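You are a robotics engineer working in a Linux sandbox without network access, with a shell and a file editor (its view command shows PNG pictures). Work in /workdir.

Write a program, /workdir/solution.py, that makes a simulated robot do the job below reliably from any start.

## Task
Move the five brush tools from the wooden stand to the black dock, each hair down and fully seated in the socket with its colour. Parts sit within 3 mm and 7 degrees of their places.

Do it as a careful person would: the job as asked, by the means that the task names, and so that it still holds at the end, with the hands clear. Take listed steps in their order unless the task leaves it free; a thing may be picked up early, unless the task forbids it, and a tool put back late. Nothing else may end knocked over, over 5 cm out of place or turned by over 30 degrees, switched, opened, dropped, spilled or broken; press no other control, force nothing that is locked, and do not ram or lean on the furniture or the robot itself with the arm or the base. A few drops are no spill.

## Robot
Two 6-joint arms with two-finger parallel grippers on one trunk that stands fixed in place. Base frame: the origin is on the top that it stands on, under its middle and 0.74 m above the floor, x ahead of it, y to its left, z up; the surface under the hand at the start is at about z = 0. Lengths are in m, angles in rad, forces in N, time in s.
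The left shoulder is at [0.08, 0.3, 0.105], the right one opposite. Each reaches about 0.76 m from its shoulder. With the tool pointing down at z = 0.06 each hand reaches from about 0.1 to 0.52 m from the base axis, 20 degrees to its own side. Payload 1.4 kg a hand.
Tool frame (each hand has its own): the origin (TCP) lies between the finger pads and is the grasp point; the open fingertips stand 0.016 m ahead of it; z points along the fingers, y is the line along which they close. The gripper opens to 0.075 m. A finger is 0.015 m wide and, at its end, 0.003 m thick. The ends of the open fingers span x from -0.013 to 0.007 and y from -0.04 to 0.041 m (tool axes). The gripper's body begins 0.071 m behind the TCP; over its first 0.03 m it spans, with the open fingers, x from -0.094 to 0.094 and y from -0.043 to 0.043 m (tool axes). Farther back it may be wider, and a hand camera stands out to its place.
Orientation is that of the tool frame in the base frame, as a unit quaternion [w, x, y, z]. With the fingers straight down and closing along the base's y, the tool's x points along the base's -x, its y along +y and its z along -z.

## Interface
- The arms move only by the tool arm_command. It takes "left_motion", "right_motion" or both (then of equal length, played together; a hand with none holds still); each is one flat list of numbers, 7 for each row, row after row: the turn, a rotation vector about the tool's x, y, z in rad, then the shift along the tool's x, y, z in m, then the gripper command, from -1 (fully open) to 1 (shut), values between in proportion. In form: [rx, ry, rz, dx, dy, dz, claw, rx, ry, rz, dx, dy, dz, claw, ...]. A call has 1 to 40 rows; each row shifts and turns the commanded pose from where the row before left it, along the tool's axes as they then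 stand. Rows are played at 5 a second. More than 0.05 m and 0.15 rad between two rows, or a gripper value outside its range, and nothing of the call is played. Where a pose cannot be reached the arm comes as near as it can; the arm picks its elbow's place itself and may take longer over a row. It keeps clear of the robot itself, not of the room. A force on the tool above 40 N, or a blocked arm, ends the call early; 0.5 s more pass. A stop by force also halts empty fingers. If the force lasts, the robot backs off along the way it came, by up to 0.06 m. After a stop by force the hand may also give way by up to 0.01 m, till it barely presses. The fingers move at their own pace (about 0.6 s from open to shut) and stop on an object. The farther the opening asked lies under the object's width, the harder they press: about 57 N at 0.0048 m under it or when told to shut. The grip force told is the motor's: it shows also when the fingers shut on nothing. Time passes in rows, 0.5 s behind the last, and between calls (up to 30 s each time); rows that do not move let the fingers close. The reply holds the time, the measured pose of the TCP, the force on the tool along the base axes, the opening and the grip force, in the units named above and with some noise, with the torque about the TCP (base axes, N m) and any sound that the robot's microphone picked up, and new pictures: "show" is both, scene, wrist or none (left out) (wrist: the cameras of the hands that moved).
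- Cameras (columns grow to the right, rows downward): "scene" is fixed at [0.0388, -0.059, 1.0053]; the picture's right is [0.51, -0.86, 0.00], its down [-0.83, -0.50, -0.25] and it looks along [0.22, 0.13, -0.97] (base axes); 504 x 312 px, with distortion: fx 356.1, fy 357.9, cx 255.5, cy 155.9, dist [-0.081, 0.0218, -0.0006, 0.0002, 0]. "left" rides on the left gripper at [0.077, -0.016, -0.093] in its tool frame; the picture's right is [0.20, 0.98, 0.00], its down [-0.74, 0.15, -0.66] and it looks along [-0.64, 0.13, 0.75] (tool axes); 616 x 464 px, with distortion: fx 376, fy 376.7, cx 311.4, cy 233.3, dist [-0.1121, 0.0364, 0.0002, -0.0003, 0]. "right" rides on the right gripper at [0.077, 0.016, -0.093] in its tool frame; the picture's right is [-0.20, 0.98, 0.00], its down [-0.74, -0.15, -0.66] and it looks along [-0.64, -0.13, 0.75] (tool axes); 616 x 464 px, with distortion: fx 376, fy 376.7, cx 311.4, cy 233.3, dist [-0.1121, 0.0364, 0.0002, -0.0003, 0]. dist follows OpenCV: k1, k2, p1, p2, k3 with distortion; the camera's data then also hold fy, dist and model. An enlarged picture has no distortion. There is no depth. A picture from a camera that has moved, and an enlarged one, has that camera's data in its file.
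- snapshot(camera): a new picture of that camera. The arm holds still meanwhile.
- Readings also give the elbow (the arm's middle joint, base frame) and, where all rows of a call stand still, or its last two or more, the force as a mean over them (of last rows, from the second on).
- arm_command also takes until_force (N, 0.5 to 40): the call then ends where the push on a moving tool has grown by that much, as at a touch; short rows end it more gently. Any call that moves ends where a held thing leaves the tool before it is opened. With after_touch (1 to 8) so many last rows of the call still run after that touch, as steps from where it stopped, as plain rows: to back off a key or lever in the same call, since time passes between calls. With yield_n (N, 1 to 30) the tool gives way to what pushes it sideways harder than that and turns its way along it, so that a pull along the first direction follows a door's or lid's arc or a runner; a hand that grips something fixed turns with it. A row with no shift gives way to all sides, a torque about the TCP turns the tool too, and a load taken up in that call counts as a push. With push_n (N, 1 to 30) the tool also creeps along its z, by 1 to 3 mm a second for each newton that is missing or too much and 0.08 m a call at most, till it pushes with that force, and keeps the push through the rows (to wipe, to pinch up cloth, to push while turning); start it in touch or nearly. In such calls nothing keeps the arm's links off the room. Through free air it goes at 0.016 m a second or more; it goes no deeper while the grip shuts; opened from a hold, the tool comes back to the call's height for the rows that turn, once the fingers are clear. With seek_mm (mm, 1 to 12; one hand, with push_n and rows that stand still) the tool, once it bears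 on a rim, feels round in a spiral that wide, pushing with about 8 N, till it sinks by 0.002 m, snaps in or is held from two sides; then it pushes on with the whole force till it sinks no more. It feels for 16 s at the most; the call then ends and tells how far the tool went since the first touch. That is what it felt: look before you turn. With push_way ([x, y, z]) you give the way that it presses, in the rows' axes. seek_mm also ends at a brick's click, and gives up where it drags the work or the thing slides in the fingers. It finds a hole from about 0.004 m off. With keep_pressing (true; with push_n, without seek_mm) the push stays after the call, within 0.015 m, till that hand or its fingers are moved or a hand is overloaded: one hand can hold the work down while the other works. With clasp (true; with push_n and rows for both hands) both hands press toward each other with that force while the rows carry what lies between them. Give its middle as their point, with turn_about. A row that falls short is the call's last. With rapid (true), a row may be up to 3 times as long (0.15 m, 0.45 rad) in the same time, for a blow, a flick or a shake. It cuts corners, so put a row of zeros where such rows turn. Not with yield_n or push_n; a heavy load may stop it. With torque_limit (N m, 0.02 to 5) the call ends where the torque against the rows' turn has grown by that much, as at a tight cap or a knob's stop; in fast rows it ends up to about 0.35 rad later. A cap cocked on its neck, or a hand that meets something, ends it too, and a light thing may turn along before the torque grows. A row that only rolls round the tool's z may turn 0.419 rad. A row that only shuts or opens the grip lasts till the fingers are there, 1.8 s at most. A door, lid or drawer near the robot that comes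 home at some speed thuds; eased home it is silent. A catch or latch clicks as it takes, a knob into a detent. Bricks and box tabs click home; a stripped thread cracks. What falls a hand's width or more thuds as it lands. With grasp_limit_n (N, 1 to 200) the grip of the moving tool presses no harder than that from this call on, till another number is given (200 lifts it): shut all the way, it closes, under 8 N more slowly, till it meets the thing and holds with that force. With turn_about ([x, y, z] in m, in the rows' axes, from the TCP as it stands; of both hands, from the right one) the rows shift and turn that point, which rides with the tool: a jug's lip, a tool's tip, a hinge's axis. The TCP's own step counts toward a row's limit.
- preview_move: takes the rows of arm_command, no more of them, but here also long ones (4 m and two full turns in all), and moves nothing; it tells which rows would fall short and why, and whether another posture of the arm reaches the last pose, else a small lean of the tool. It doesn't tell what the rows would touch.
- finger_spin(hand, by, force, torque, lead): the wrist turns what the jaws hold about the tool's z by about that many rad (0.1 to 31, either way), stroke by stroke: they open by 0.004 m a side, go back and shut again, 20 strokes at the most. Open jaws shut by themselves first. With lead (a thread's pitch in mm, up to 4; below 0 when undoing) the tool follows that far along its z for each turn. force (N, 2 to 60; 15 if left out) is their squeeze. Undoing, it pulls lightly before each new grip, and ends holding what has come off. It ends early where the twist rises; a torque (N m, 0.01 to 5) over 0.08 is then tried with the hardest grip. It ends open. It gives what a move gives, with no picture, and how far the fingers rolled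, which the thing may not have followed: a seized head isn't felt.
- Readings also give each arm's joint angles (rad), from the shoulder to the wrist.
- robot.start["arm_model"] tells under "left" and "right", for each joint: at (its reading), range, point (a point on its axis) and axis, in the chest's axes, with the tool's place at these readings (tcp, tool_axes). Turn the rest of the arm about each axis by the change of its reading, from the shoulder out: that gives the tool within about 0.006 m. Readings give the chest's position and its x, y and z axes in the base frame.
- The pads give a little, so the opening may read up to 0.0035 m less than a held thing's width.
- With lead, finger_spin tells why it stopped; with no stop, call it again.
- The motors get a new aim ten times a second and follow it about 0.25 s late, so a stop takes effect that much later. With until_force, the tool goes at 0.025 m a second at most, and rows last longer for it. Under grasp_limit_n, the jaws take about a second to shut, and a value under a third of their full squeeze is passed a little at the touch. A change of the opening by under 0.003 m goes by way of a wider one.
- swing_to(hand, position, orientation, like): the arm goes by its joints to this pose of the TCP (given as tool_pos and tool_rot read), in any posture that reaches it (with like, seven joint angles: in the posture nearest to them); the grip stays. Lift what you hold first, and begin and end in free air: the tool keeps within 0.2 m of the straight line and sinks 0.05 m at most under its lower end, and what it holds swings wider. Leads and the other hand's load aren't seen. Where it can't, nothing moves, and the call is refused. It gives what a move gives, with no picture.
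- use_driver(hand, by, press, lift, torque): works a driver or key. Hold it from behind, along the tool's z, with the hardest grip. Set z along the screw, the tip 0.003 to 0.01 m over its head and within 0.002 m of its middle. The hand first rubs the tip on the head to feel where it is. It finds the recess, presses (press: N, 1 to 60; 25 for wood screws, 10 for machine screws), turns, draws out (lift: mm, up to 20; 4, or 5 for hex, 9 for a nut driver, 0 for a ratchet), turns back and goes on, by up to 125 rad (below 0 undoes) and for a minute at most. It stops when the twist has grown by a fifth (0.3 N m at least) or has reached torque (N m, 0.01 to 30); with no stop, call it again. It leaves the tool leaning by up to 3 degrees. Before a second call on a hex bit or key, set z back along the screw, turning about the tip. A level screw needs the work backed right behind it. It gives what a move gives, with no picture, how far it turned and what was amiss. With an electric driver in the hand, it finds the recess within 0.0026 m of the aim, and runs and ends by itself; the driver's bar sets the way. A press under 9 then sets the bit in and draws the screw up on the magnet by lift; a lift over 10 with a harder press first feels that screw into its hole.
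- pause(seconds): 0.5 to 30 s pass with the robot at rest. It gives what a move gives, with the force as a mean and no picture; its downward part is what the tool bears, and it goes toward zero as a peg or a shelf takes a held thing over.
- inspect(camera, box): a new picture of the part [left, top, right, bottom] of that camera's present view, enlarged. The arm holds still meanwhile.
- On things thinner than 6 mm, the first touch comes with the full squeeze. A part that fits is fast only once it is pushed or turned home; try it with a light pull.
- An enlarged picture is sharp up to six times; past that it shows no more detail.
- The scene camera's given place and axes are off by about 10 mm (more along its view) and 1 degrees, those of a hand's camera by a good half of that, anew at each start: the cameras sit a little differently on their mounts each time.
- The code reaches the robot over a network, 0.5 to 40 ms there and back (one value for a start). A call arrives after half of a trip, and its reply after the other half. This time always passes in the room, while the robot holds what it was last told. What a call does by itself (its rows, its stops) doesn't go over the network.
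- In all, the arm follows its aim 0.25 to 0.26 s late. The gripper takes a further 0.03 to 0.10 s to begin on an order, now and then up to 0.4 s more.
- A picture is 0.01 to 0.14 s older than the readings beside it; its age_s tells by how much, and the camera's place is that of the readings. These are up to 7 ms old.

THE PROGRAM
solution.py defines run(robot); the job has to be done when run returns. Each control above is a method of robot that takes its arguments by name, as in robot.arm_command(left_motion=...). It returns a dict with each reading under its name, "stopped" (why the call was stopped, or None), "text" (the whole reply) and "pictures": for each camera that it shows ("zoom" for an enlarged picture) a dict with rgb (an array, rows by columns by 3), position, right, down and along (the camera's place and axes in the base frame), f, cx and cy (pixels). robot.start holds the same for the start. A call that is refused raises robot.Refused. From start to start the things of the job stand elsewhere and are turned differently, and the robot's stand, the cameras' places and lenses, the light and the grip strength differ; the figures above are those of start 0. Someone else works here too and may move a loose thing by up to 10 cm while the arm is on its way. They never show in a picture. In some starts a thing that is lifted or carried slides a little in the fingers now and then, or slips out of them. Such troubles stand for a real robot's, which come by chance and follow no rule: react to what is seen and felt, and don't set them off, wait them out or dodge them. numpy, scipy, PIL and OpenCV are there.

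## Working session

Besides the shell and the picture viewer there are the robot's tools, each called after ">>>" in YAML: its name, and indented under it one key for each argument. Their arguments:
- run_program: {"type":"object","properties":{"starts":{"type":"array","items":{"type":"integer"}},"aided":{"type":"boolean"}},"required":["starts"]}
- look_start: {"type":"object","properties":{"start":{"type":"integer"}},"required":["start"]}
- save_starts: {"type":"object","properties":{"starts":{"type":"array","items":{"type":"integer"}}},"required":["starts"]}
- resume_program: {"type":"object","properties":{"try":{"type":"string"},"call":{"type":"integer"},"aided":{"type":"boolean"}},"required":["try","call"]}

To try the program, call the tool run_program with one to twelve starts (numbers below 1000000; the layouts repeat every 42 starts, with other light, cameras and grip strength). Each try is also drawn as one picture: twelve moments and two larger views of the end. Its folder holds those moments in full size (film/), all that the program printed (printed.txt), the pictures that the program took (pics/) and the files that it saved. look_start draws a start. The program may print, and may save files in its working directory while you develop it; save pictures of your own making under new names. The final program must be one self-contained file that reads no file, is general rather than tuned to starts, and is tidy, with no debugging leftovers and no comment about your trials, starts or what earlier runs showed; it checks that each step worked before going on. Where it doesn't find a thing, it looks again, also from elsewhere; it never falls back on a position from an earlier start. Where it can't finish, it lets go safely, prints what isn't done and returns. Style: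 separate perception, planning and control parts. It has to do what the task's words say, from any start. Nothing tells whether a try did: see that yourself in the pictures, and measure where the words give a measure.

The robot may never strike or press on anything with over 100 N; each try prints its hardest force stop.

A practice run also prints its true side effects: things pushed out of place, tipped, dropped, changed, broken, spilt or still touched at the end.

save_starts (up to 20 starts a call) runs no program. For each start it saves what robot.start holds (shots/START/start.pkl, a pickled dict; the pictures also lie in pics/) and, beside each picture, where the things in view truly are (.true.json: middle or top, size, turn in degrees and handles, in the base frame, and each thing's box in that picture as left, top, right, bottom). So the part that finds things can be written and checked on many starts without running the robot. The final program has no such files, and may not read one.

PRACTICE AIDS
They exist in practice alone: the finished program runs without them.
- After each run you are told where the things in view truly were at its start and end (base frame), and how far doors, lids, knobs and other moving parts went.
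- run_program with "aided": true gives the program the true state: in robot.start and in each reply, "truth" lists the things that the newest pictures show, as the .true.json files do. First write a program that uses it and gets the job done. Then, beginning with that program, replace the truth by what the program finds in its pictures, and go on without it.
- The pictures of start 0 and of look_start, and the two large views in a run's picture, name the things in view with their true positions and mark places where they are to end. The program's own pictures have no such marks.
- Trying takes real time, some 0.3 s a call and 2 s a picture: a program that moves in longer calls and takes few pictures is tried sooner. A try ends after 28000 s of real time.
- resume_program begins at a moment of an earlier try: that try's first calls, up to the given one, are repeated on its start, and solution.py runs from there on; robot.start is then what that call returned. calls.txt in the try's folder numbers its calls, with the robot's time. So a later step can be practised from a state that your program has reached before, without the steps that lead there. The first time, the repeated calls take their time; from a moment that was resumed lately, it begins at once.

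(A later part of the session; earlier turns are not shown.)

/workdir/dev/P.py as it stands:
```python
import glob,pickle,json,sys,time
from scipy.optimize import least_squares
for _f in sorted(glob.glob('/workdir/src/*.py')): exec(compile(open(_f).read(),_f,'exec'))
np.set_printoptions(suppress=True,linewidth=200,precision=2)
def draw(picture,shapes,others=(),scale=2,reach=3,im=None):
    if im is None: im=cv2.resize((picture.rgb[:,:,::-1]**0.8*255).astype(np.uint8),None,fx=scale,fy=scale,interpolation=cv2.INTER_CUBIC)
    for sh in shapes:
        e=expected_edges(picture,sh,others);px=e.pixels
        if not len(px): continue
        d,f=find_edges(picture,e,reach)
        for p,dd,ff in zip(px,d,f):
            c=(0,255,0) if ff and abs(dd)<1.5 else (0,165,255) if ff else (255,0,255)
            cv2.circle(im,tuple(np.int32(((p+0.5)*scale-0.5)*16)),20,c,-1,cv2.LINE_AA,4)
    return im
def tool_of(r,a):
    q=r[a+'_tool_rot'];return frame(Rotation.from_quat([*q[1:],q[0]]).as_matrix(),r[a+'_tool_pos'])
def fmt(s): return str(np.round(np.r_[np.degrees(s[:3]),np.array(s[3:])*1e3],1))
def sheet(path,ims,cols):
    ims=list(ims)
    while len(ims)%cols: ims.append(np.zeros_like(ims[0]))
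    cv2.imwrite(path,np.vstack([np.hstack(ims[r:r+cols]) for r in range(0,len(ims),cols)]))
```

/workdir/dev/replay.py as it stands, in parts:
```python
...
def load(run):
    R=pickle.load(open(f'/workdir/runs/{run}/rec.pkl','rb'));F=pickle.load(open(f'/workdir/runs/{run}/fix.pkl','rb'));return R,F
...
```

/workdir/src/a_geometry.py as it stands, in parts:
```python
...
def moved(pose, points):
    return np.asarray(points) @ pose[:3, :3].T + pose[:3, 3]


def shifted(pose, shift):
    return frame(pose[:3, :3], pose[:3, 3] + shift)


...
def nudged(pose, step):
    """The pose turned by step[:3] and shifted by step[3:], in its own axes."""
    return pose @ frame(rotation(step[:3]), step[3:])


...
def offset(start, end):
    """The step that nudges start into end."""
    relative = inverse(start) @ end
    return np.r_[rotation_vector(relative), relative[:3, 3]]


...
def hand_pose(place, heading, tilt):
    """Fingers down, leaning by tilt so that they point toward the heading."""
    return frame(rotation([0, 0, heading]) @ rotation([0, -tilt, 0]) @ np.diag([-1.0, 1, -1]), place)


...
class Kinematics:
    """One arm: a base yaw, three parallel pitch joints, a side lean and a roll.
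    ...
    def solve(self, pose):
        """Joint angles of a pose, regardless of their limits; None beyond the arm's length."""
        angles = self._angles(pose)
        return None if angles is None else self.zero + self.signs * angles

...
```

```bash
cd /workdir; sed -n '/PRACTICE DROP/,$p' runs/020_start11/dbg.txt | grep -v "play\|mount\|table\|settled" | cut -c1-210 | head -120
```

```text
[23 66] PRACTICE DROP blue
[24 67] SOUND ['heard: thud']
[27 71] TAKE_BACK
[27 71] SURVEY stand
[27 71] LOOK_AT left 0
[30 83]   fixture 0.92 266 [ 0.9 -0.5 -2.2 -2.8  0.4  0.3]
[30 83]   blocks {'yellow': (0, 33), 'red': (1, 80), 'green': (2, 60), 'white': (3, 160)}
[30 83]   fixture 0.92 264 [ 0. -0. -0.  0.  0. -0.]
[30 83]   blocks {'yellow': (0, 33), 'red': (1, 80), 'green': (2, 60), 'white': (3, 160)}
[30 83]   fixture 0.93 266 [ 0.  0.  0. -0. -0.  0.]
[30 83]   blocks {'yellow': (0, 33), 'red': (1, 80), 'green': (2, 60), 'white': (3, 160)}
[30 83]   fixture 0.92 265 [-0. -0. -0. -0. -0.  0.]
[30 83] LOOK_AT left 1
[33 94]   fixture 0.96 316 [ 0.1  0.  -2.  -3.5 -0.1  1.3]
[33 94]   blocks {'yellow': (0, 35), 'red': (1, 80), 'green': (2, 60)}
[33 94]   fixture 0.97 309 [-0.1  0.  -0.   0.   0.   0. ]
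[33 94]   blocks {'yellow': (0, 35), 'red': (1, 80), 'green': (2, 60)}
[33 94]   fixture 0.97 309 [ 0.  0. -0.  0.  0.  0.]
[33 94]   blocks {'yellow': (0, 36), 'red': (1, 79), 'green': (2, 60)}
[33 94]   fixture 0.97 309 [-0.  0.  0. -0. -0. -0.]
[33 94] LOOK_AT left 2
[35 102]   fixture 0.84 243 [-0.  -0.4 -4.2  2.2  5.5  0.9]
[35 102]   blocks {'yellow': (0, 34), 'red': (1, 80), 'green': (2, 59), 'white': (3, 160)}
[35 102]   fixture 0.83 242 [ 0. -0. -0.  0.  0. -0.]
[35 102]   blocks {'yellow': (0, 35), 'red': (1, 80), 'green': (2, 59), 'white': (3, 160)}
[35 102]   fixture 0.84 243 [-0.  0. -0. -0. -0.  0.]
[35 102]   blocks {'yellow': (0, 35), 'red': (1, 80), 'green': (2, 60), 'white': (3, 160)}
[35 102]   fixture 0.83 242 [ 0.  0.  0. -0. -0.  0.]
[35 102] SURVEY dock
[35 102] LOOK_AT right 0
[38 117]   fixture 0.99 294 [ 0.7 -0.1  1.8 -0.5  0.6  1.6]
[38 117]   blocks {}
[38 117]   fixture 0.99 294 [ 0.  0.  0. -0. -0.  0.]
[38 117]   blocks {}
[38 117]   fixture 0.99 294 [ 0. -0. -0. -0. -0.  0.]
[38 117]   blocks {}
[38 117]   fixture 0.99 294 [ 0.  0.  0.  0. -0.  0.]
[38 117] RECOVER blue
[38 117] FIND_LOOSE blue
[38 117] LOOK_AT right 0
[40 121]   spot [([0.194, 0.017, 0.018], 'axis', [-0.55, 0.83, 0.0], 'xz -1.00')] [([0.201, 0.012, 0.018], 90, -57.0)]
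[40 121] LOOK_AT left 0
[43 132]   spot [([0.193, 0.018, 0.019], 'axis', [-0.55, 0.84, 0.0], 'xz -1.00')] [([0.201, 0.012, 0.018], 90, -57.0)]
[43 132] TAKE left ('shallow', -40, 'w 0.028 cost 1.54')
[43 132]   way out [-0.0, 0.0, 0.0]
[43 132] GATHER blue
[44 137] SIGHT_LOOSE blue
[45 137]   fixture 1.00 44 [-0.2  0.2  0.1 -2.5 -0.2  0.3]
[45 137]   loose [0.1989, 0.0094, 0.021] [([0.201, 0.012, 0.018], 90, -57.0)]
[46 139] STOPPED stopped in row 3 (left hand): the force on the tool changed by as much as was asked (hand on the robot's body); the commanded pose now lies on the row's line, as far along as the tool got
[46 139] SETBACK in follow : stopped in row 3 (left hand): the force on the tool changed by as much as was asked (hand on the robot's body); the commanded pose now lies on the row's line, as far along as the to
[46 139] TAKE_BACK
[47 141] RECOVER blue
[47 141] FIND_LOOSE blue
[47 141] LOOK_AT left 0
[49 147]   spot [([0.194, 0.018, 0.019], 'axis', [-0.55, 0.84, 0.0], 'xz -1.00')] [([0.201, 0.012, 0.018], 90, -57.0)]
[49 147] LOOK_AT left 0
[51 151]   spot [([0.192, 0.018, 0.019], 'axis', [-0.55, 0.83, 0.0], 'xz -1.00')] [([0.201, 0.012, 0.018], 90, -57.0)]
[51 151] TAKE left ('deep', -50, 'w 0.028 cost 1.48')
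[51 151]   way out [-0.0, 0.0, 0.0]
[51 151] GATHER blue
[52 155] SIGHT_LOOSE blue
[53 155]   fixture 0.98 46 [-0.1  0.1  0.1 -1.  -1.6  0.4]
[53 155]   loose [0.1996, 0.0095, 0.02] [([0.201, 0.012, 0.018], 90, -57.0)]
[54 157] SIGHT_LOOSE blue
[55 157]   fixture 1.00 58 [-0.   0.1  0.1  0.1  0.  -0.3]
[55 157]   loose [0.1998, 0.0093, 0.0198] [([0.201, 0.012, 0.018], 90, -57.0)]
[56 159] STOPPED stopped in row 2 (left hand): the force on the tool changed by as much as was asked; the commanded pose now lies on the row's line, as far along as the tool got
[56 159] SETBACK in follow : stopped in row 2 (left hand): the force on the tool changed by as much as was asked; the commanded pose now lies on the row's line, as far along as the tool got
[56 159] TAKE_BACK
[57 162] RECOVER blue
[57 162] FIND_LOOSE blue
[57 162] LOOK_AT left 0
[59 167]   spot [([0.193, 0.016, 0.019], 'axis', [-0.56, 0.83, 0.0], 'xz -1.00')] [([0.201, 0.011, 0.018], 90, -58.0)]
[59 167] LOOK_AT left 0
[61 171]   spot [([0.191, 0.016, 0.019], 'axis', [-0.53, 0.85, 0.0], 'xz -1.00')] [([0.201, 0.011, 0.018], 90, -58.0)]
[61 171] TAKE right ('deep', 90, 'w 0.036 cost 2.44')
[62 178]   way out [-0.0, 0.0, 0.0]
[62 178] GATHER blue
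[63 186] SIGHT_LOOSE blue
[64 186]   fixture 0.85 44 [-1.  -0.  -0.3  0.9 -3.3  1.1]
[64 186]   loose [0.1994, 0.0091, 0.018] [([0.201, 0.011, 0.018], 90, -58.0)]
[67 190] SIGHT_LOOSE blue
[68 190]   fixture 0.77 56 [-0.1 -0.  -0.3 -0.7 -0.5 -1.9]
[68 190]   loose [0.2008, 0.0078, 0.0186] [([0.201, 0.011, 0.018], 90, -58.0)]
[75 199] SET_DOWN
[75 199] REFUGE (inf, None)
[75 199] LAY_DOWN
[75 199] CLEARING ([0.129, -0.12, 0.018], 'axis', [-1.0, 0.0, 0.0], 'xz -1.00')
[80 212] RECOVER blue
[80 212] FIND_LOOSE blue
[80 212] LOOK_AT right 0
[83 223]   spot [([0.128, -0.119, 0.018], 'axis', [-1.0, -0.0, 0.0], 'xz -1.00')] [([0.14, -0.117, 0.018], 90, 0.0)]
[83 223] LOOK_AT right 0
[86 235]   spot [([0.128, -0.119, 0.017], 'axis', [-1.0, -0.0, 0.0], 'xz -1.00')] [([0.14, -0.117, 0.018], 90, 0.0)]
[86 235] TAKE right ('deep', 50, 'w 0.028 cost 0.26')
[86 235]   way out [-0.0, -0.0, 0.0]
[86 235] GATHER blue
[87 240] SIGHT_LOOSE blue
[88 240]   fixture 0.91 42 [ 0.3 -0.   0.2 -0.8  1.2 -3.1]
[88 240]   loose [0.1421, -0.1203, 0.018] [([0.14, -0.117, 0.018], 90, 0.0)]
[90 243] SIGHT_LOOSE blue
[91 243]   fixture 0.89 51 [-0.6 -0.1 -0.6 -1.4 -0.6  1.3]
[91 243]   loose [0.1408, -0.1196, 0.0194] [([0.14, -0.117, 0.018], 90, 0.0)]
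[97 251] SET_DOWN
[97 251] REFUGE (1.2115328113888761, Seat(fixture='stand', index=4, yaw=np.float64(3.141592653589793)))
[97 251] PLACE
[97 251] THREAD
[98 255] SIGHT stand
[99 255]   held [ 0.1 -1.8  0.4  0.3 -0.1  0.4] lean 84.3 [([0.139, -0.1, 0.162], 86)]
[99 255]   fixture 0.83 96 [ 0.2 -0.6 -0.   3.8  3.6 -2.7]
[105 261] Traceback (most recent call last):
  File "/workdir/dev/dbg.py", line 68, in run
    try: P.run(Proxy(robot))
         ~~~~~^^^^^^^^^^^^^^
  File "/workdir/src/j_job.py", line 196, in run
    Job(robot).work()
    ~~~~~~~~~~~~~~~^^
  File "/workdir/src/j_job.py", line 186, in work
    if setbacks == MOST_SETBACKS or not self.step():
```

```bash
cd /workdir; tail -22 runs/020_start11/dbg.txt | cut -c1-200 | grep -v "^  *[~^]"; grep -E "^\[(44|45|46|47|52|53|54|55|56|57) " runs/020_start11/dbg.txt | grep play | cut -c1-200; cd dev; python - <<'EOF'
from P import *
r=pickle.load(open('/workdir/runs/020_start11/rec.pkl','rb'))
for n in(44,46,54,56):
    x=r[n][2];T=tool_of(x,'left');print(n,x['left_tool_pos'],x['left_joint angles'],x['left_elbow'],'cam',moved(T,LEFT_MOUNT[:3,3])*1e3,'wrist',moved(T,(-.044,0,-.166))*1e3,x['left_wrist_torque'])
print(r[46][2]['text'][-700:])
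EOF
ls ../runs/020_start11/film
```

```text
    thread(job,arm,seat)
  File "/workdir/dev/dbg.py", line 25, in g
    try: r=f(*a,**k)
  File "/workdir/src/j_job.py", line 58, in thread
    arm.follow([self.over(arm, seat, height) for height in (0.06, 0.045, 0.03, ENTRY)], until_force=TOUCH)
  File "/workdir/dev/dbg.py", line 25, in g
    try: r=f(*a,**k)
  File "/workdir/src/h_arm.py", line 91, in follow
    commands += by_joints(self.kinematics, commands[-1], self.aim(pose))
  File "/workdir/src/g_paths.py", line 19, in by_joints
    poses = [start, *(kinematics.pose_at(one + (other - one) * index / count) for index in range(1, count)), end]
  File "/workdir/src/g_paths.py", line 19, in <genexpr>
    poses = [start, *(kinematics.pose_at(one + (other - one) * index / count) for index in range(1, count)), end]
TypeError: unsupported operand type(s) for -: 'float' and 'NoneType'

[44 137]     play l 12 z 0.0814 lag [-0.1 -0.   0.2 -0.2 -1.   0.5] [0.6, -0.5, 1.1] 0.04 
[46 139]     play l 3 z 0.0642 lag [0. 0. 0. 0. 0. 0.] [0.1, -1.0, 0.3] 0.04 {'until_force': 15.0}
[47 141]     play l 8 z 0.1643 lag [-0.2 -0.5 -0.2  0.6  0.3  0.3] [0.6, 1.0, -0.5] 0.04 
[52 155]     play l 10 z 0.0871 lag [-0.4 -0.6 -0.5  2.3  1.1 -0. ] [1.0, -0.5, 1.4] 0.04 
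[54 157]     play l 3 z 0.0532 lag [-0.5 -0.4 -0.3  1.2  0.5 -0.3] [-0.2, 0.8, -0.1] 0.04 {'until_force': 15.0}
[56 159]     play l 2 z 0.0414 lag [0. 0. 0. 0. 0. 0.] [-0.4, 0.1, -0.2] 0.04 {'until_force': 15.0}
[57 162]     play l 10 z 0.1631 lag [-0.3 -0.   0.2 -0.1  1.3 -0.9] [0.6, 0.5, -0.7] 0.04 
44 [0.1405, 0.0902, 0.0861] [1.349, -0.864, 0.0, 2.683, 0.471, 1.834, 0.26] [0.02, 0.476, 0.2761] cam [ 59.74 182.01  85.84] wrist [ 87.87 175.66 225.45] [0.04, 0.0, 0.02]
46 [0.1514, 0.0714, 0.0689] [1.3, -0.73, 0.0, 2.717, 0.297, 1.792, 0.227] [0.0178, 0.4502, 0.302] cam [ 70.87 163.41  69.09] wrist [ 99.36 156.65 208.6 ] [-0.04, -0.01, 0.03]
54 [0.1682, 0.0532, 0.0575] [1.211, -0.452, 0.0, 2.562, 0.323, 1.712, 0.204] [0.027, 0.3889, 0.3432] cam [ 87.26 142.72  77.18] wrist [128.33 118.05 211.44] [0.01, 0.01, 0.01]
56 [0.1695, 0.0378, 0.0458] [1.196, -0.37, 0.0, 2.574, 0.215, 1.656, 0.194] [0.0319, 0.37, 0.351] cam [ 91.58 130.01  65.24] wrist [135.65 107.71 198.96] [-0.03, 0.0, -0.01]
ft_elbow: [0.0178, 0.4502, 0.302]
right_tool_pos: [0.2033, -0.4262, 0.2472]
right_tool_rot: [0.201, 0.376, 0.902, -0.071]
right_wrist_force: [-0.4, -0.8, 1.8]
right_wrist_torque: [0.02, 0.02, 0.02]
right_opening: 0.0751
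right_grip_force: 0.0
right_joint angles: [-0.735, -0.396, 0.0, 1.641, 1.468, 1.571, 0.056]
right_elbow: [-0.001, -0.245, 0.349]
left joints allow a turn about the tool's z of: [0.0, -1.92]
chest position: [0.0, -0.0002, 0.1049]
chest axes: [[1.0, 0.0, 0.0], [0.0, 1.0, 0.0], [0.0, 0.0, 1.0]]
stopped in row 3 (left hand): the force on the tool changed by as much as was asked (hand on the robot's body); the commanded pose now lies on the row's line, as far along as the tool got
00_0s.png
01_16s.png
02_54s.png
03_66s.png
04_83s.png
05_102s.png
06_132s.png
07_151s.png
08_186s.png
09_207s.png
10_246s.png
11_261s.png
```

View /workdir/runs/020_start11/film.png

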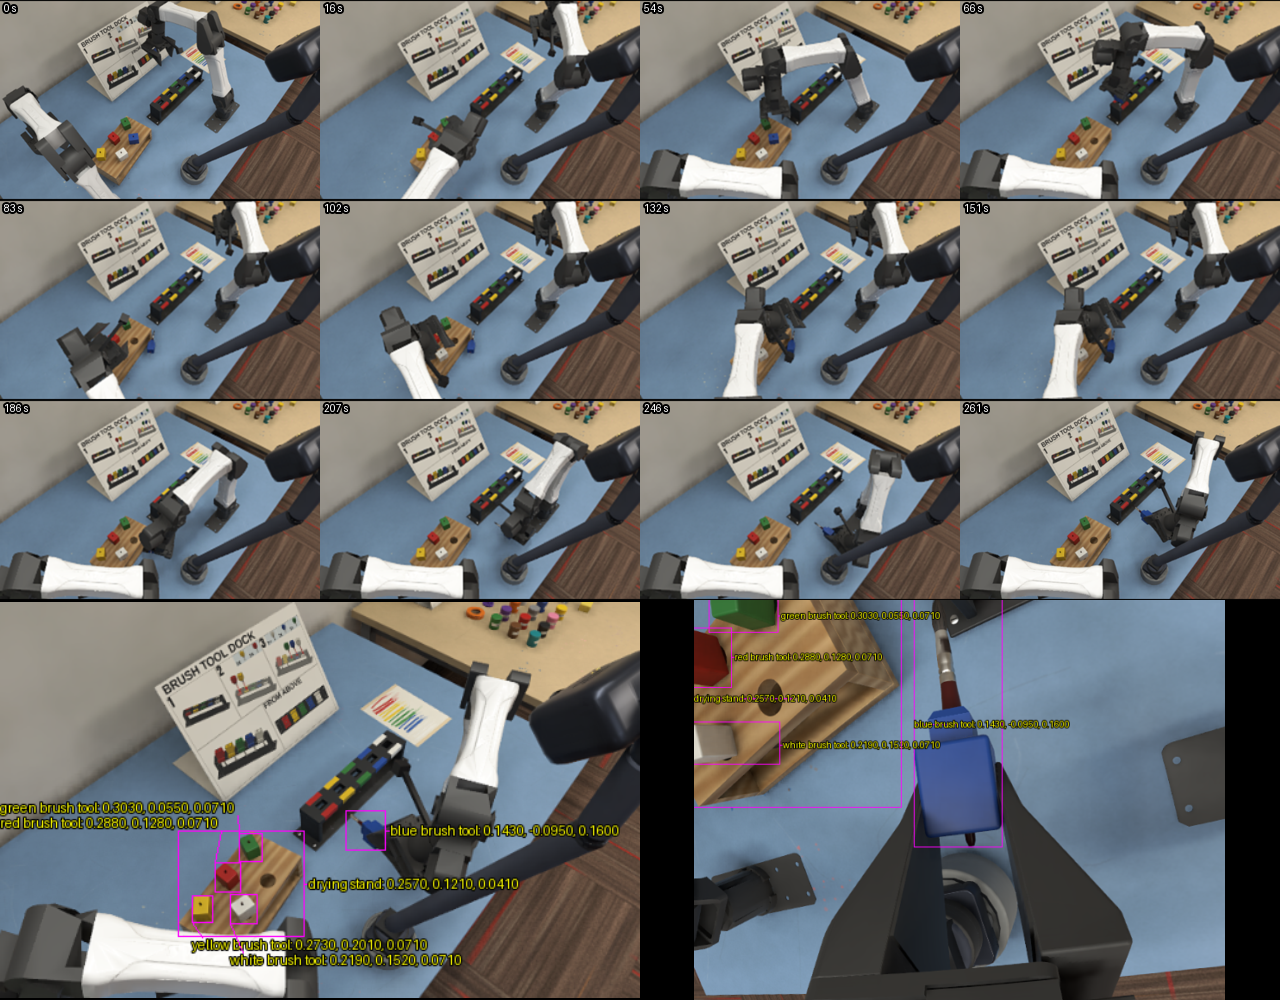

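```bash
cd /workdir; grep -E "^\[(9[5-9]|10[0-5]) " runs/020_start11/dbg.txt | grep play | cut -c1-170; cd dev; python - <<'EOF'
from P import *
r=pickle.load(open('/workdir/runs/020_start11/rec.pkl','rb'))
k=Kinematics(r[0][2]['arm_model']['right'],np.array(r[0][2]['chest position']))
print(r[98][2]['text'][-520:])
T=tool_of(r[97][2],'right');print(r[97][2]['right_joint angles'],r[98][2]['right_joint angles'])
for row in np.reshape(r[98][1]['right_motion'],(-1,7)):
    T=nudged(T,row[:6]);print(np.round(T[:3,3]*1e3),k.solve(T),np.round(moved(T,k.wrist_in_tool)*1e3))
EOF
cat > ../solution.py <<'EOF'
def run(robot):
    robot.snapshot(camera="scene")
EOF
```

```text
[95 248]     play r 3 z 0.0264 lag [ 0.3 -0.4  0.4 -2.1  4.5 -1.3] [-0.6, 0.7, -0.3] 0.0273 
[96 248]     play r 1 z 0.0264 lag [-0.   0.1 -0.  -1.2  3.3  0. ] [1.4, -0.5, 1.5] 0.0273 {'until_force': 15.0}
[97 251]     play r 11 z 0.1597 lag [ 0.2 -0.6  0.2 -1.9  2.5 -3.6] [-0.1, 0.4, -0.2] 0.0273 
[98 255]     play r 32 z 0.1727 lag [   1.7   67.1  -79.  -131.2 -120.2  -12.8] [-0.3, -0.9, -1.6] 0.0273 
[100 257]     play r 17 z 0.1740 lag [   3.1   65.2  -78.1 -123.4 -172.3   -5.6] [-0.1, 0.1, -0.2] 0.0273 
[101 258]     play r 16 z 0.1735 lag [   5.2  108.8 -129.7 -241.5 -201.6   70.2] [0.1, 0.2, -1.1] 0.0273 
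[102 259]     play r 15 z 0.1735 lag [  -3.7  -78.2   93.5 -293.6 -243.8  197.3] [-0.6, -0.5, -0.9] 0.0273 
[103 260]     play r 15 z 0.1735 lag [  -1.5  -34.    40.9 -290.4 -347.4  296.6] [0.0, -0.1, -0.3] 0.0273 
[104 260]     play r 15 z 0.1735 lag [   0.6   10.1  -11.7 -314.4 -486.8  321.1] [0.0, 0.4, -1.6] 0.0273 
[105 261]     play r 15 z 0.1736 lag [   2.7   54.1  -64.3 -413.6 -590.7  319.1] [0.1, 0.0, -1.5] 0.0273 
-0.3, -0.9, -1.6]
right_wrist_torque: [-0.02, -0.01, -0.01]
right_opening: 0.0273
right_grip_force: 53.6
right_joint angles: [1.981, -0.183, 0.0, 2.026, 1.489, 2.171, -0.899]
right_elbow: [0.071, -0.3262, 0.3649]
right hand out of reach, approached as far as the arm can: row 7 (row 7: the arm would meet the robot's body; short by 0.004 m and 0.052 rad)
right joints allow a turn about the tool's z of: [0.0, -0.524]
chest position: [0.0, -0.0002, 0.1049]
chest axes: [[1.0, 0.0, 0.0], [0.0, 1.0, 0.0], [0.0, 0.0, 1.0]]
[2.086, -0.199, 0.0, 2.143, 1.513, 2.204, -0.873] [1.981, -0.183, 0.0, 2.026, 1.489, 2.171, -0.899]
[ 105. -122.  162.] [ 2.12 -0.19  2.17  1.5   2.27 -0.79] [ -41. -136.  252.]
[ 104. -121.  164.] [ 2.16 -0.19  2.2   1.49  2.34 -0.7 ] [ -46. -141.  245.]
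[ 103. -120.  165.] [ 2.2  -0.19  2.23  1.48  2.41 -0.61] [ -50. -147.  237.]
[ 104. -116.  166.] [ 2.14 -0.19  2.17  1.48  2.34 -0.7 ] [ -45. -135.  250.]
[ 105. -112.  168.] [ 2.07 -0.19  2.12  1.48  2.27 -0.79] [ -37. -124.  264.]
[ 106. -107.  171.] [ 2.01 -0.19  2.06  1.48  2.19 -0.88] [ -28. -114.  278.]
[108. -99. 171.] [ 1.94 -0.17  2.    1.48  2.13 -0.93] [-19. -99. 288.]
[111. -91. 172.] [ 1.87 -0.14  1.93  1.48  2.06 -0.98] [ -7. -84. 297.]
[114. -83. 172.] [ 1.82 -0.11  1.89  1.47  2.02 -0.99] [  2. -72. 302.]
[117. -75. 172.] [ 1.77 -0.08  1.84  1.46  1.98 -1.  ] [ 12. -61. 307.]
[121. -67. 175.] [ 1.72 -0.05  1.78  1.47  1.94 -1.  ] [ 23. -50. 316.]
[126. -59. 179.] [ 1.67 -0.02  1.72  1.48  1.9  -1.  ] [ 35. -39. 324.]
[130. -52. 183.] [ 1.62 -0.    1.67  1.48  1.86 -0.98] [ 46. -32. 332.]
[135. -45. 187.] [ 1.58  0.02  1.62  1.48  1.83 -0.96] [ 57. -25. 339.]
[140. -39. 190.] [ 1.54  0.04  1.57  1.48  1.79 -0.95] [ 70. -19. 346.]
[145. -32. 194.] [ 1.49  0.06  1.52  1.48  1.75 -0.93] [ 82. -14. 353.]
[150. -27. 197.] [ 1.45  0.07  1.48  1.48  1.71 -0.91] [ 95. -11. 359.]
[156. -21. 201.] [ 1.41  0.09  1.44  1.48  1.67 -0.89] [108.  -8. 365.]
[162. -17. 204.] [ 1.37  0.1   1.4   1.48  1.62 -0.87] [121.  -7. 370.]
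[168. -12. 207.] [ 1.33  0.12  1.36  1.47  1.58 -0.85] [134.  -5. 376.]
[174.  -8. 210.] [ 1.29  0.13  1.33  1.47  1.54 -0.83] [146.  -5. 379.]
[180.  -4. 213.] [ 1.25  0.15  1.3   1.47  1.5  -0.82] [159.  -5. 383.]
[191.   3. 217.] [ 1.18  0.19  1.23  1.48  1.41 -0.78] [183.  -5. 388.]
[201.   8. 220.] [ 1.11  0.19  1.22  1.45  1.34 -0.75] [202. -11. 391.]
[209.  11. 224.] [ 1.06  0.16  1.26  1.38  1.26 -0.72] [217. -22. 392.]
[217.  13. 226.] [ 1.01  0.12  1.31  1.31  1.19 -0.7 ] [229. -34. 391.]
[223.  15. 228.] [ 0.96  0.08  1.38  1.22  1.11 -0.68] [239. -46. 388.]
[229.  16. 229.] [ 0.91  0.04  1.46  1.13  1.04 -0.67] [248. -59. 383.]
[234.  17. 229.] [ 0.86 -0.    1.53  1.04  0.96 -0.66] [256. -70. 376.]
[239.  19. 229.] [ 0.82 -0.04  1.61  0.94  0.88 -0.65] [263. -81. 367.]
[239.  20. 206.] [ 0.82 -0.05  1.72  0.85  0.88 -0.65] [264. -80. 344.]
[238.  19. 182.] [ 0.83 -0.06  1.83  0.75  0.88 -0.65] [262. -80. 320.]
```

>>> resume_program:
  try: "020_start11"
  call: 46

```text
start 11: the program ran to its end; ended at 139 s after 1 calls; force stops 0; side effects: none; picture: runs/021_start11/film.png
truly, at the start (base frame, m): yellow brush tool middle [0.273, 0.201, 0.071], turned -45.0 degrees; blue brush tool middle [0.23, 0.079, 0.071], turned -130.0 degrees; red brush tool middle [0.286, 0.128, 0.071], turned 0.0 degrees; white brush tool middle [0.216, 0.153, 0.071], turned -100.0 degrees; green brush tool middle [0.3, 0.054, 0.071], turned -20.0 degrees; leaflet middle [0.584, -0.23, 0.133], turned -89.0 degrees; drying stand middle [0.255, 0.122, 0.041], turned -80.0 degrees
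truly, at the end (base frame, m): yellow brush tool middle [0.273, 0.201, 0.071], turned -45.0 degrees; red brush tool middle [0.286, 0.128, 0.071], turned 0.0 degrees; white brush tool middle [0.216, 0.153, 0.071], turned -100.0 degrees; green brush tool middle [0.3, 0.054, 0.071], turned -20.0 degrees; drying stand middle [0.255, 0.122, 0.041], turned -80.0 degrees
```

View /workdir/runs/021_start11/film.png

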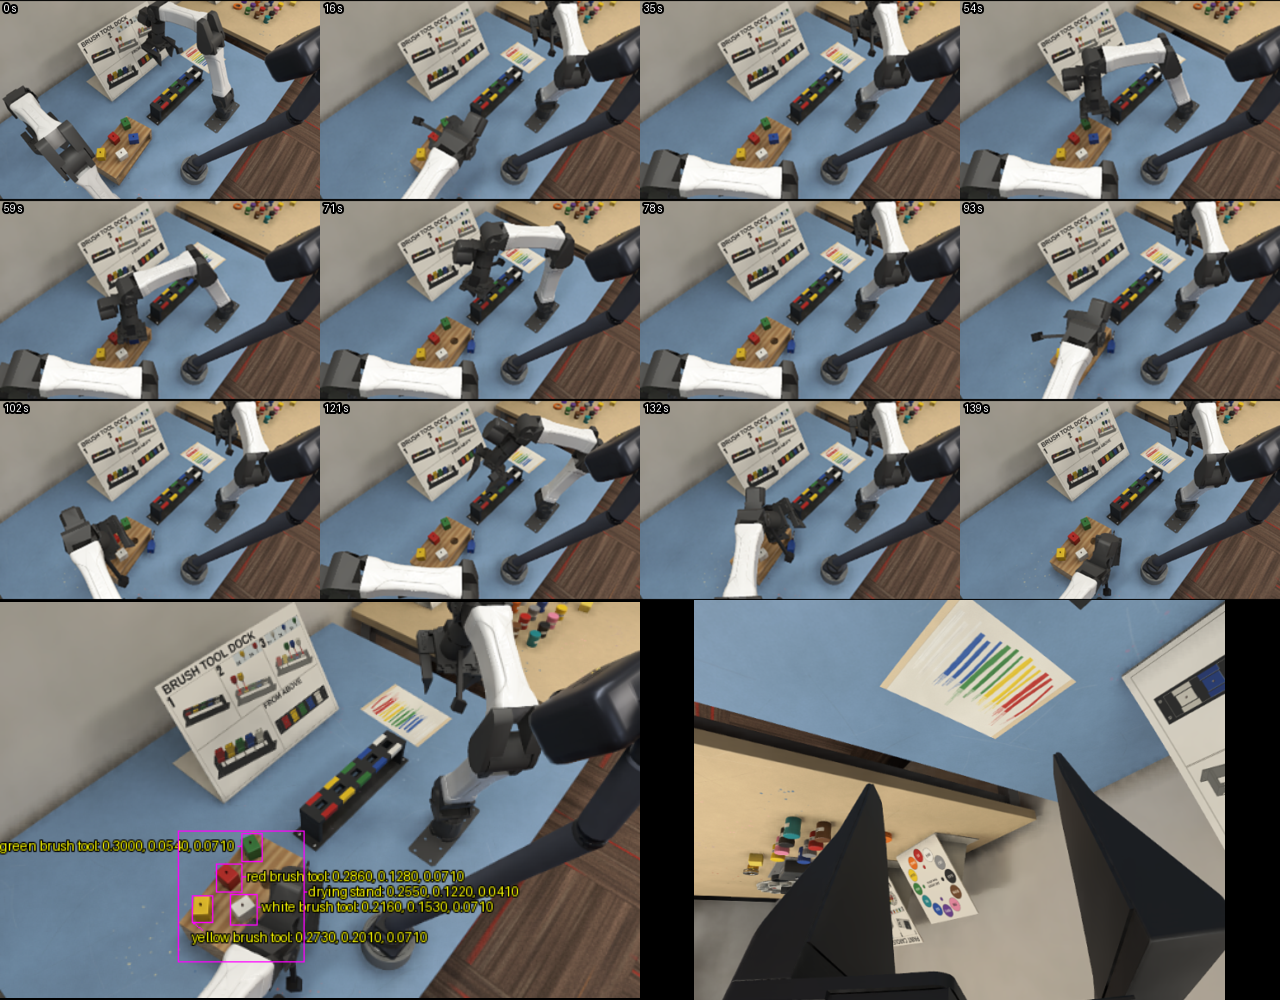

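```bash
cd /workdir/dev; python - <<'EOF'
from P import *
import re,collections
C=collections.Counter()
for f in sorted(glob.glob('/workdir/runs/01[4-6]*/rec.pkl'))+glob.glob('/workdir/runs/020*/rec.pkl'):
    r=pickle.load(open(f,'rb'))
    for n,(name,k,x) in enumerate(r):
        for l in x.get('text','').split('\n'):
            if 'out of reach' in l or 'short by' in l or 'body' in l: C[(f.split('/')[3],re.sub(r'[\d.]+','#',l)[-95:])]+=1
for k,v in C.items(): print(v,*k)
print([k for k in r[5][2].keys()])
EOF
```

```text
2 014_start4 s the arm can: row # (row #: joint # at its end (# is at the shoulder); short by # m and # rad)
1 020_start11  the robot's body); the commanded pose now lies on the row's line, as far along as the tool got
7 020_start11  far as the arm can: row # (row #: the arm would meet the robot's body; short by # m and # rad)
1 020_start3  as far as the arm can: row # (row #: the arm would meet the other arm; short by # m and # rad)
['stopped', 'text', 'taken', 'truth', 'pictures']
```

```bash
cd /workdir; cat > solution.py <<'EOF'
import sys
sys.path.insert(0,'/workdir/dev')
from P import *
def run(robot):
    out=[]
    for i in range(10):
        r=robot.arm_command(left_motion=[0,0,0,0,0,0.005,-0.07]+[0,0,0,0,0,0,-0.07]*2,until_force=12)
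        T=tool_of(r,'left');out.append('%s cam %s F %s %s'%(np.round(T[:3,3]*1e3),np.round(moved(T,LEFT_MOUNT[:3,3])*1e3),r['left_wrist_force'],(r['stopped'] or '')[60:125]))
    r=robot.arm_command(left_motion=[0,0,0,0,0,-0.02,-0.07]*2)
    r=robot.preview_move(left_motion=[0,0,0,0.04,0,0,-0.07]*3);out.append(r['text'][-600:])
    open('out.txt','w').write('\n'.join(out))
EOF
python - <<'EOF'
import pickle,numpy as np
for i in range(0,24): print(i,np.round(pickle.load(open(f'/workdir/shots/{i}/start.pkl','rb'))['pictures']['scene']['position'],2).tolist(),end='; ')
EOF
```

```text
0 [0.04, -0.06, 1.01]; 1 [-0.16, 0.4, 0.83]; 2 [0.15, -0.07, 0.99]; 3 [-0.02, 0.03, 1.31]; 4 [-0.2, -0.39, 0.79]; 5 [-0.0, 0.01, 1.07]; 6 [0.03, -0.09, 1.02]; 7 [-0.04, 0.33, 0.92]; 8 [-0.02, 0.13, 1.02]; 9 [0.01, 0.1, 1.0]; 10 [0.09, -0.22, 0.96]; 11 [-0.14, 0.35, 0.91]; 12 [-0.27, 0.29, 0.62]; 13 [0.0, -0.07, 1.05]; 14 [-0.07, 0.01, 0.63]; 15 [-0.04, -0.05, 1.01]; 16 [0.07, 0.04, 1.0]; 17 [-0.07, 0.14, 1.27]; 18 [0.08, -0.41, 1.04]; 19 [-0.11, -0.01, 1.05]; 20 [0.02, 0.66, 0.47]; 21 [-0.38, 0.37, 0.71]; 22 [0.06, -0.15, 1.0]; 23 [0.11, -0.21, 1.07]; 
```

>>> resume_program:
  try: "020_start11"
  call: 45

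```text
start 11: the program ran to its end; ended at 147 s after 12 calls; force stops 0; side effects: none; picture: runs/022_start11/film.png
truly, at the start (base frame, m): yellow brush tool middle [0.273, 0.201, 0.071], turned -45.0 degrees; blue brush tool middle [0.23, 0.079, 0.071], turned -130.0 degrees; red brush tool middle [0.286, 0.128, 0.071], turned 0.0 degrees; white brush tool middle [0.216, 0.153, 0.071], turned -100.0 degrees; green brush tool middle [0.3, 0.054, 0.071], turned -20.0 degrees; leaflet middle [0.584, -0.23, 0.133], turned -89.0 degrees; drying stand middle [0.255, 0.122, 0.041], turned -80.0 degrees
truly, at the end (base frame, m): yellow brush tool middle [0.273, 0.201, 0.071], turned -45.0 degrees; blue brush tool middle [0.201, 0.012, 0.018], turned -57.0 degrees; red brush tool middle [0.286, 0.128, 0.071], turned 0.0 degrees; white brush tool middle [0.216, 0.153, 0.071], turned -100.0 degrees; green brush tool middle [0.3, 0.054, 0.071], turned -20.0 degrees; drying stand middle [0.255, 0.122, 0.041], turned -80.0 degrees
```

```bash
cd /workdir; cat runs/022*/out.txt; echo; grep -n "" runs/020_start3/dbg.txt | grep -E "TAKE |CLEAR|REFUGE|SETBACK|DROP|STOPPED|LOOK_AT|spot" | cut -c1-170 | tail -42
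```

```text
[142.  88.  83.] cam [ 62. 179.  83.] F [-0.5, 0.3, 0.2] 
[144.  84.  79.] cam [ 64. 176.  79.] F [-0.4, 0.7, 0.0] 
[146.  82.  76.] cam [ 65. 173.  76.] F [-1.2, 0.5, 0.3] 
[149.  78.  72.] cam [ 68. 170.  72.] F [-0.9, -0.1, 0.7] 
[151.  75.  70.] cam [ 70. 167.  70.] F [-0.7, 0.3, 1.2] 
[151.  74.  69.] cam [ 71. 166.  69.] F [-1.3, 2.0, 5.6] 
[151.  74.  69.] cam [ 71. 166.  69.] F [-1.7, 0.9, 4.8] 
[151.  74.  69.] cam [ 71. 166.  69.] F [-1.0, 1.4, 5.2] 
[151.  74.  69.] cam [ 71. 166.  69.] F [-1.2, 1.0, 4.4] 
[151.  74.  69.] cam [ 71. 166.  69.] F [-1.0, 1.0, 4.1] 
left hand would fall short: row 1, 2, 3 (row 1: the arm would meet the robot's body; short by 0.007 m and 0.0 rad; no clear posture reaches the last pose from here)
2:[0 0] LOOK_AT left 0
7:[3 7] LOOK_AT left 0
19:[5 10] LOOK_AT right 0
24:[8 21] LOOK_AT right 0
106:[46 87] PRACTICE DROP green
110:[50 92] SETBACK in play : the green brush has slipped out of the fingers
113:[50 92] LOOK_AT left 0
126:[53 100] LOOK_AT right 0
204:[88 158] PRACTICE DROP blue
209:[92 163] SETBACK in play : the blue brush has slipped out of the fingers
212:[92 163] LOOK_AT left 0
223:[95 174] LOOK_AT left 1
233:[97 183] LOOK_AT left 2
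244:[100 198] LOOK_AT right 0
257:[103 206] LOOK_AT right 0
259:[105 211]   spot [] [([0.198, 0.056, 0.014], 90, -64.0)]
260:[105 211] LOOK_AT right 1
262:[107 218]   spot [([0.188, 0.041, 0.015], 'axis', [-0.89, -0.46, 0.0], 'xz -0.00')] [([0.198, 0.056, 0.014], 90, -64.0)]
263:[107 218] LOOK_AT left 0
266:[111 237]   spot [([0.185, 0.048, 0.014], 'axis', [-0.89, -0.45, 0.0], 'xz -0.00')] [([0.198, 0.056, 0.014], 90, -64.0)]
267:[111 237] TAKE left ('deep', -90, 'w 0.036 cost 0.00')
285:[120 259] REFUGE (inf, None)
287:[120 259] CLEARING ([0.209, 0.12, 0.014], 'axis', [-1.0, 0.0, 0.0], 'xz -0.00')
290:[122 266] STOPPED stopped in row 6 (left hand): the force on the tool changed by as much as was asked; the commanded pose now lies on the row's line, as far along as 
297:[125 271] LOOK_AT left 0
299:[127 276]   spot [([0.209, 0.123, 0.015], 'axis', [-1.0, 0.0, 0.0], 'xz -0.00')] [([0.222, 0.124, 0.014], 90, -90.0)]
300:[127 276] LOOK_AT left 0
302:[129 279]   spot [([0.208, 0.121, 0.015], 'axis', [-1.0, -0.01, 0.0], 'xz -0.00')] [([0.222, 0.124, 0.014], 90, -90.0)]
303:[129 279] TAKE right ('deep', 50, 'w 0.036 cost 0.25')
326:[143 308] REFUGE (0.5050686555158344, Seat(fixture='dock', index=3, yaw=3.141592653589793))
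492:[225 458] LOOK_AT right 0
```

```bash
cd /workdir; cat > solution.py <<'EOF'
import sys
sys.path.insert(0,'/workdir/dev')
from P import *
def run(robot):
    out=[];r=robot.start;T=tool_of(r,'left');cam=moved(T,LEFT_MOUNT[:3,3])
    def prev(side,start,poses):
        rows=[];p=start
        for q in poses: rows+=[*map(float,offset(p,q)),-0.07];p=q
        t=robot.preview_move(**{side+'_motion':rows})['text']
        return 'B' if "robot's body" in t else 'A' if 'other arm' in t else '?' if 'fall short' in t else '.'
    for z in(0.03,0.05,0.07):
        for x in(0.03,0.07,0.10,0.12,0.14):
            out.append('z %.2f x %.2f '%(z,x)+' '.join(prev('left',T,[shifted(T,(x-cam[0],y-cam[1],0.01)),shifted(T,np.array((x,y,z))-cam)]) for y in(0.08,0.11,0.13,0.15,0.17,0.19)))
    R=tool_of(r,'right')
    for x in(-0.03,0.02,0.06,0.10,0.14):
        row=[]
        for y in(-0.18,-0.14,-0.10,-0.06,-0.02,0.02):
            def P_(x,y):
                b=math.atan2(y+0.3,x-0.06);t=hand_pose((0,0,0),b,0.3);return shifted(t,np.array((x,y,0.28))-moved(t,(-.044,0,-.166)))
            row.append(prev('right',R,[P_(0.2,-0.25),P_(0.2,y-0.03),P_(x,y)]))
        out.append('wrist x %.2f '%x+' '.join(row))
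    open('out.txt','w').write('\n'.join(out))
EOF
cd dev; python - <<'EOF'
from P import *
r=pickle.load(open('/workdir/runs/020_start3/rec.pkl','rb'))
for n,(name,k,x) in enumerate(r):
    if 'other arm' in x.get('text',''): print(n,[a for a in k],x['left_tool_pos'],x['left_elbow'],x['right_tool_pos'],x['right_elbow'],x['text'][x['text'].index('out of reach'):][:170])
EOF
grep -E "^\[(10[5-9]|11[01]) " ../runs/020_start3/dbg.txt | cut -c1-120
```

```text
131 ['right_motion'] [0.1998, 0.4288, 0.2504] [-0.007, 0.2421, 0.3456] [0.1246, 0.1243, 0.1597] [0.03, -0.127, 0.318] out of reach, approached as far as the arm can: row 40 (row 40: the arm would meet the other arm; short by 0.008 m and 0.035 rad)
right joints allow a turn about the tool
[105 211]   spot [] [([0.198, 0.056, 0.014], 90, -64.0)]
[105 211] LOOK_AT right 1
[106 218]     play r 29 z 0.2003 lag [-0.1 -0.3  0.3 -0.5  0.   0.1] [0.9, 0.3, 0.4] 0.075 
[107 218]   spot [([0.188, 0.041, 0.015], 'axis', [-0.89, -0.46, 0.0], 'xz -0.00')] [([0.198, 0.056, 0.014], 90, -64.0)]
[107 218] LOOK_AT left 0
[108 227]     play r 26 z 0.2504 lag [ 0.2  0.1 -0.2 -0.5 -0.2  0.4] [-0.7, 0.1, -0.4] 0.075 
[110 237]     play l 43 z 0.1849 lag [ 0.1  0.1 -0.1 -0.9  0.5 -1.3] [0.1, -0.9, 0.1] 0.075 
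[111 237]   spot [([0.185, 0.048, 0.014], 'axis', [-0.89, -0.45, 0.0], 'xz -0.00')] [([0.198, 0.056, 0.014], 90, -64.0)]
[111 237] TAKE left ('deep', -90, 'w 0.036 cost 0.00')
[111 237]   way out [-0.0, -0.0, 0.0]
[111 237] GATHER blue
```

>>> resume_program:
  try: "020_start11"
  call: 45

```text
start 11: the program ran to its end; ended at 138 s after 120 calls; force stops 0; side effects: none; picture: runs/023_start11/film.png
truly, at the start (base frame, m): yellow brush tool middle [0.273, 0.201, 0.071], turned -45.0 degrees; blue brush tool middle [0.23, 0.079, 0.071], turned -130.0 degrees; red brush tool middle [0.286, 0.128, 0.071], turned 0.0 degrees; white brush tool middle [0.216, 0.153, 0.071], turned -100.0 degrees; green brush tool middle [0.3, 0.054, 0.071], turned -20.0 degrees; leaflet middle [0.584, -0.23, 0.133], turned -89.0 degrees; drying stand middle [0.255, 0.122, 0.041], turned -80.0 degrees
truly, at the end (base frame, m): yellow brush tool middle [0.273, 0.201, 0.071], turned -45.0 degrees; blue brush tool middle [0.201, 0.012, 0.018], turned -57.0 degrees; red brush tool middle [0.286, 0.128, 0.071], turned 0.0 degrees; white brush tool middle [0.216, 0.153, 0.071], turned -100.0 degrees; green brush tool middle [0.3, 0.054, 0.071], turned -20.0 degrees; drying stand middle [0.255, 0.122, 0.041], turned -80.0 degrees
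```

```bash
cd /workdir; cat runs/023*/out.txt
```

```text
z 0.03 x 0.03 . . . . . B
z 0.03 x 0.07 . . . . B B
z 0.03 x 0.10 . . . . B B
z 0.03 x 0.12 . . . . . B
z 0.03 x 0.14 . . . . . .
z 0.05 x 0.03 . . . . . B
z 0.05 x 0.07 . . . . B B
z 0.05 x 0.10 . . . . B B
z 0.05 x 0.12 . . . . . B
z 0.05 x 0.14 . . . . . .
z 0.07 x 0.03 . . . . . .
z 0.07 x 0.07 . . . . . .
z 0.07 x 0.10 . . . . . .
z 0.07 x 0.12 . . . . . .
z 0.07 x 0.14 . . . . . .
wrist x -0.03 B . B B B A
wrist x 0.02 B . . B B A
wrist x 0.06 B . . . B A
wrist x 0.10 B . . . . A
wrist x 0.14 . . . . . .
```

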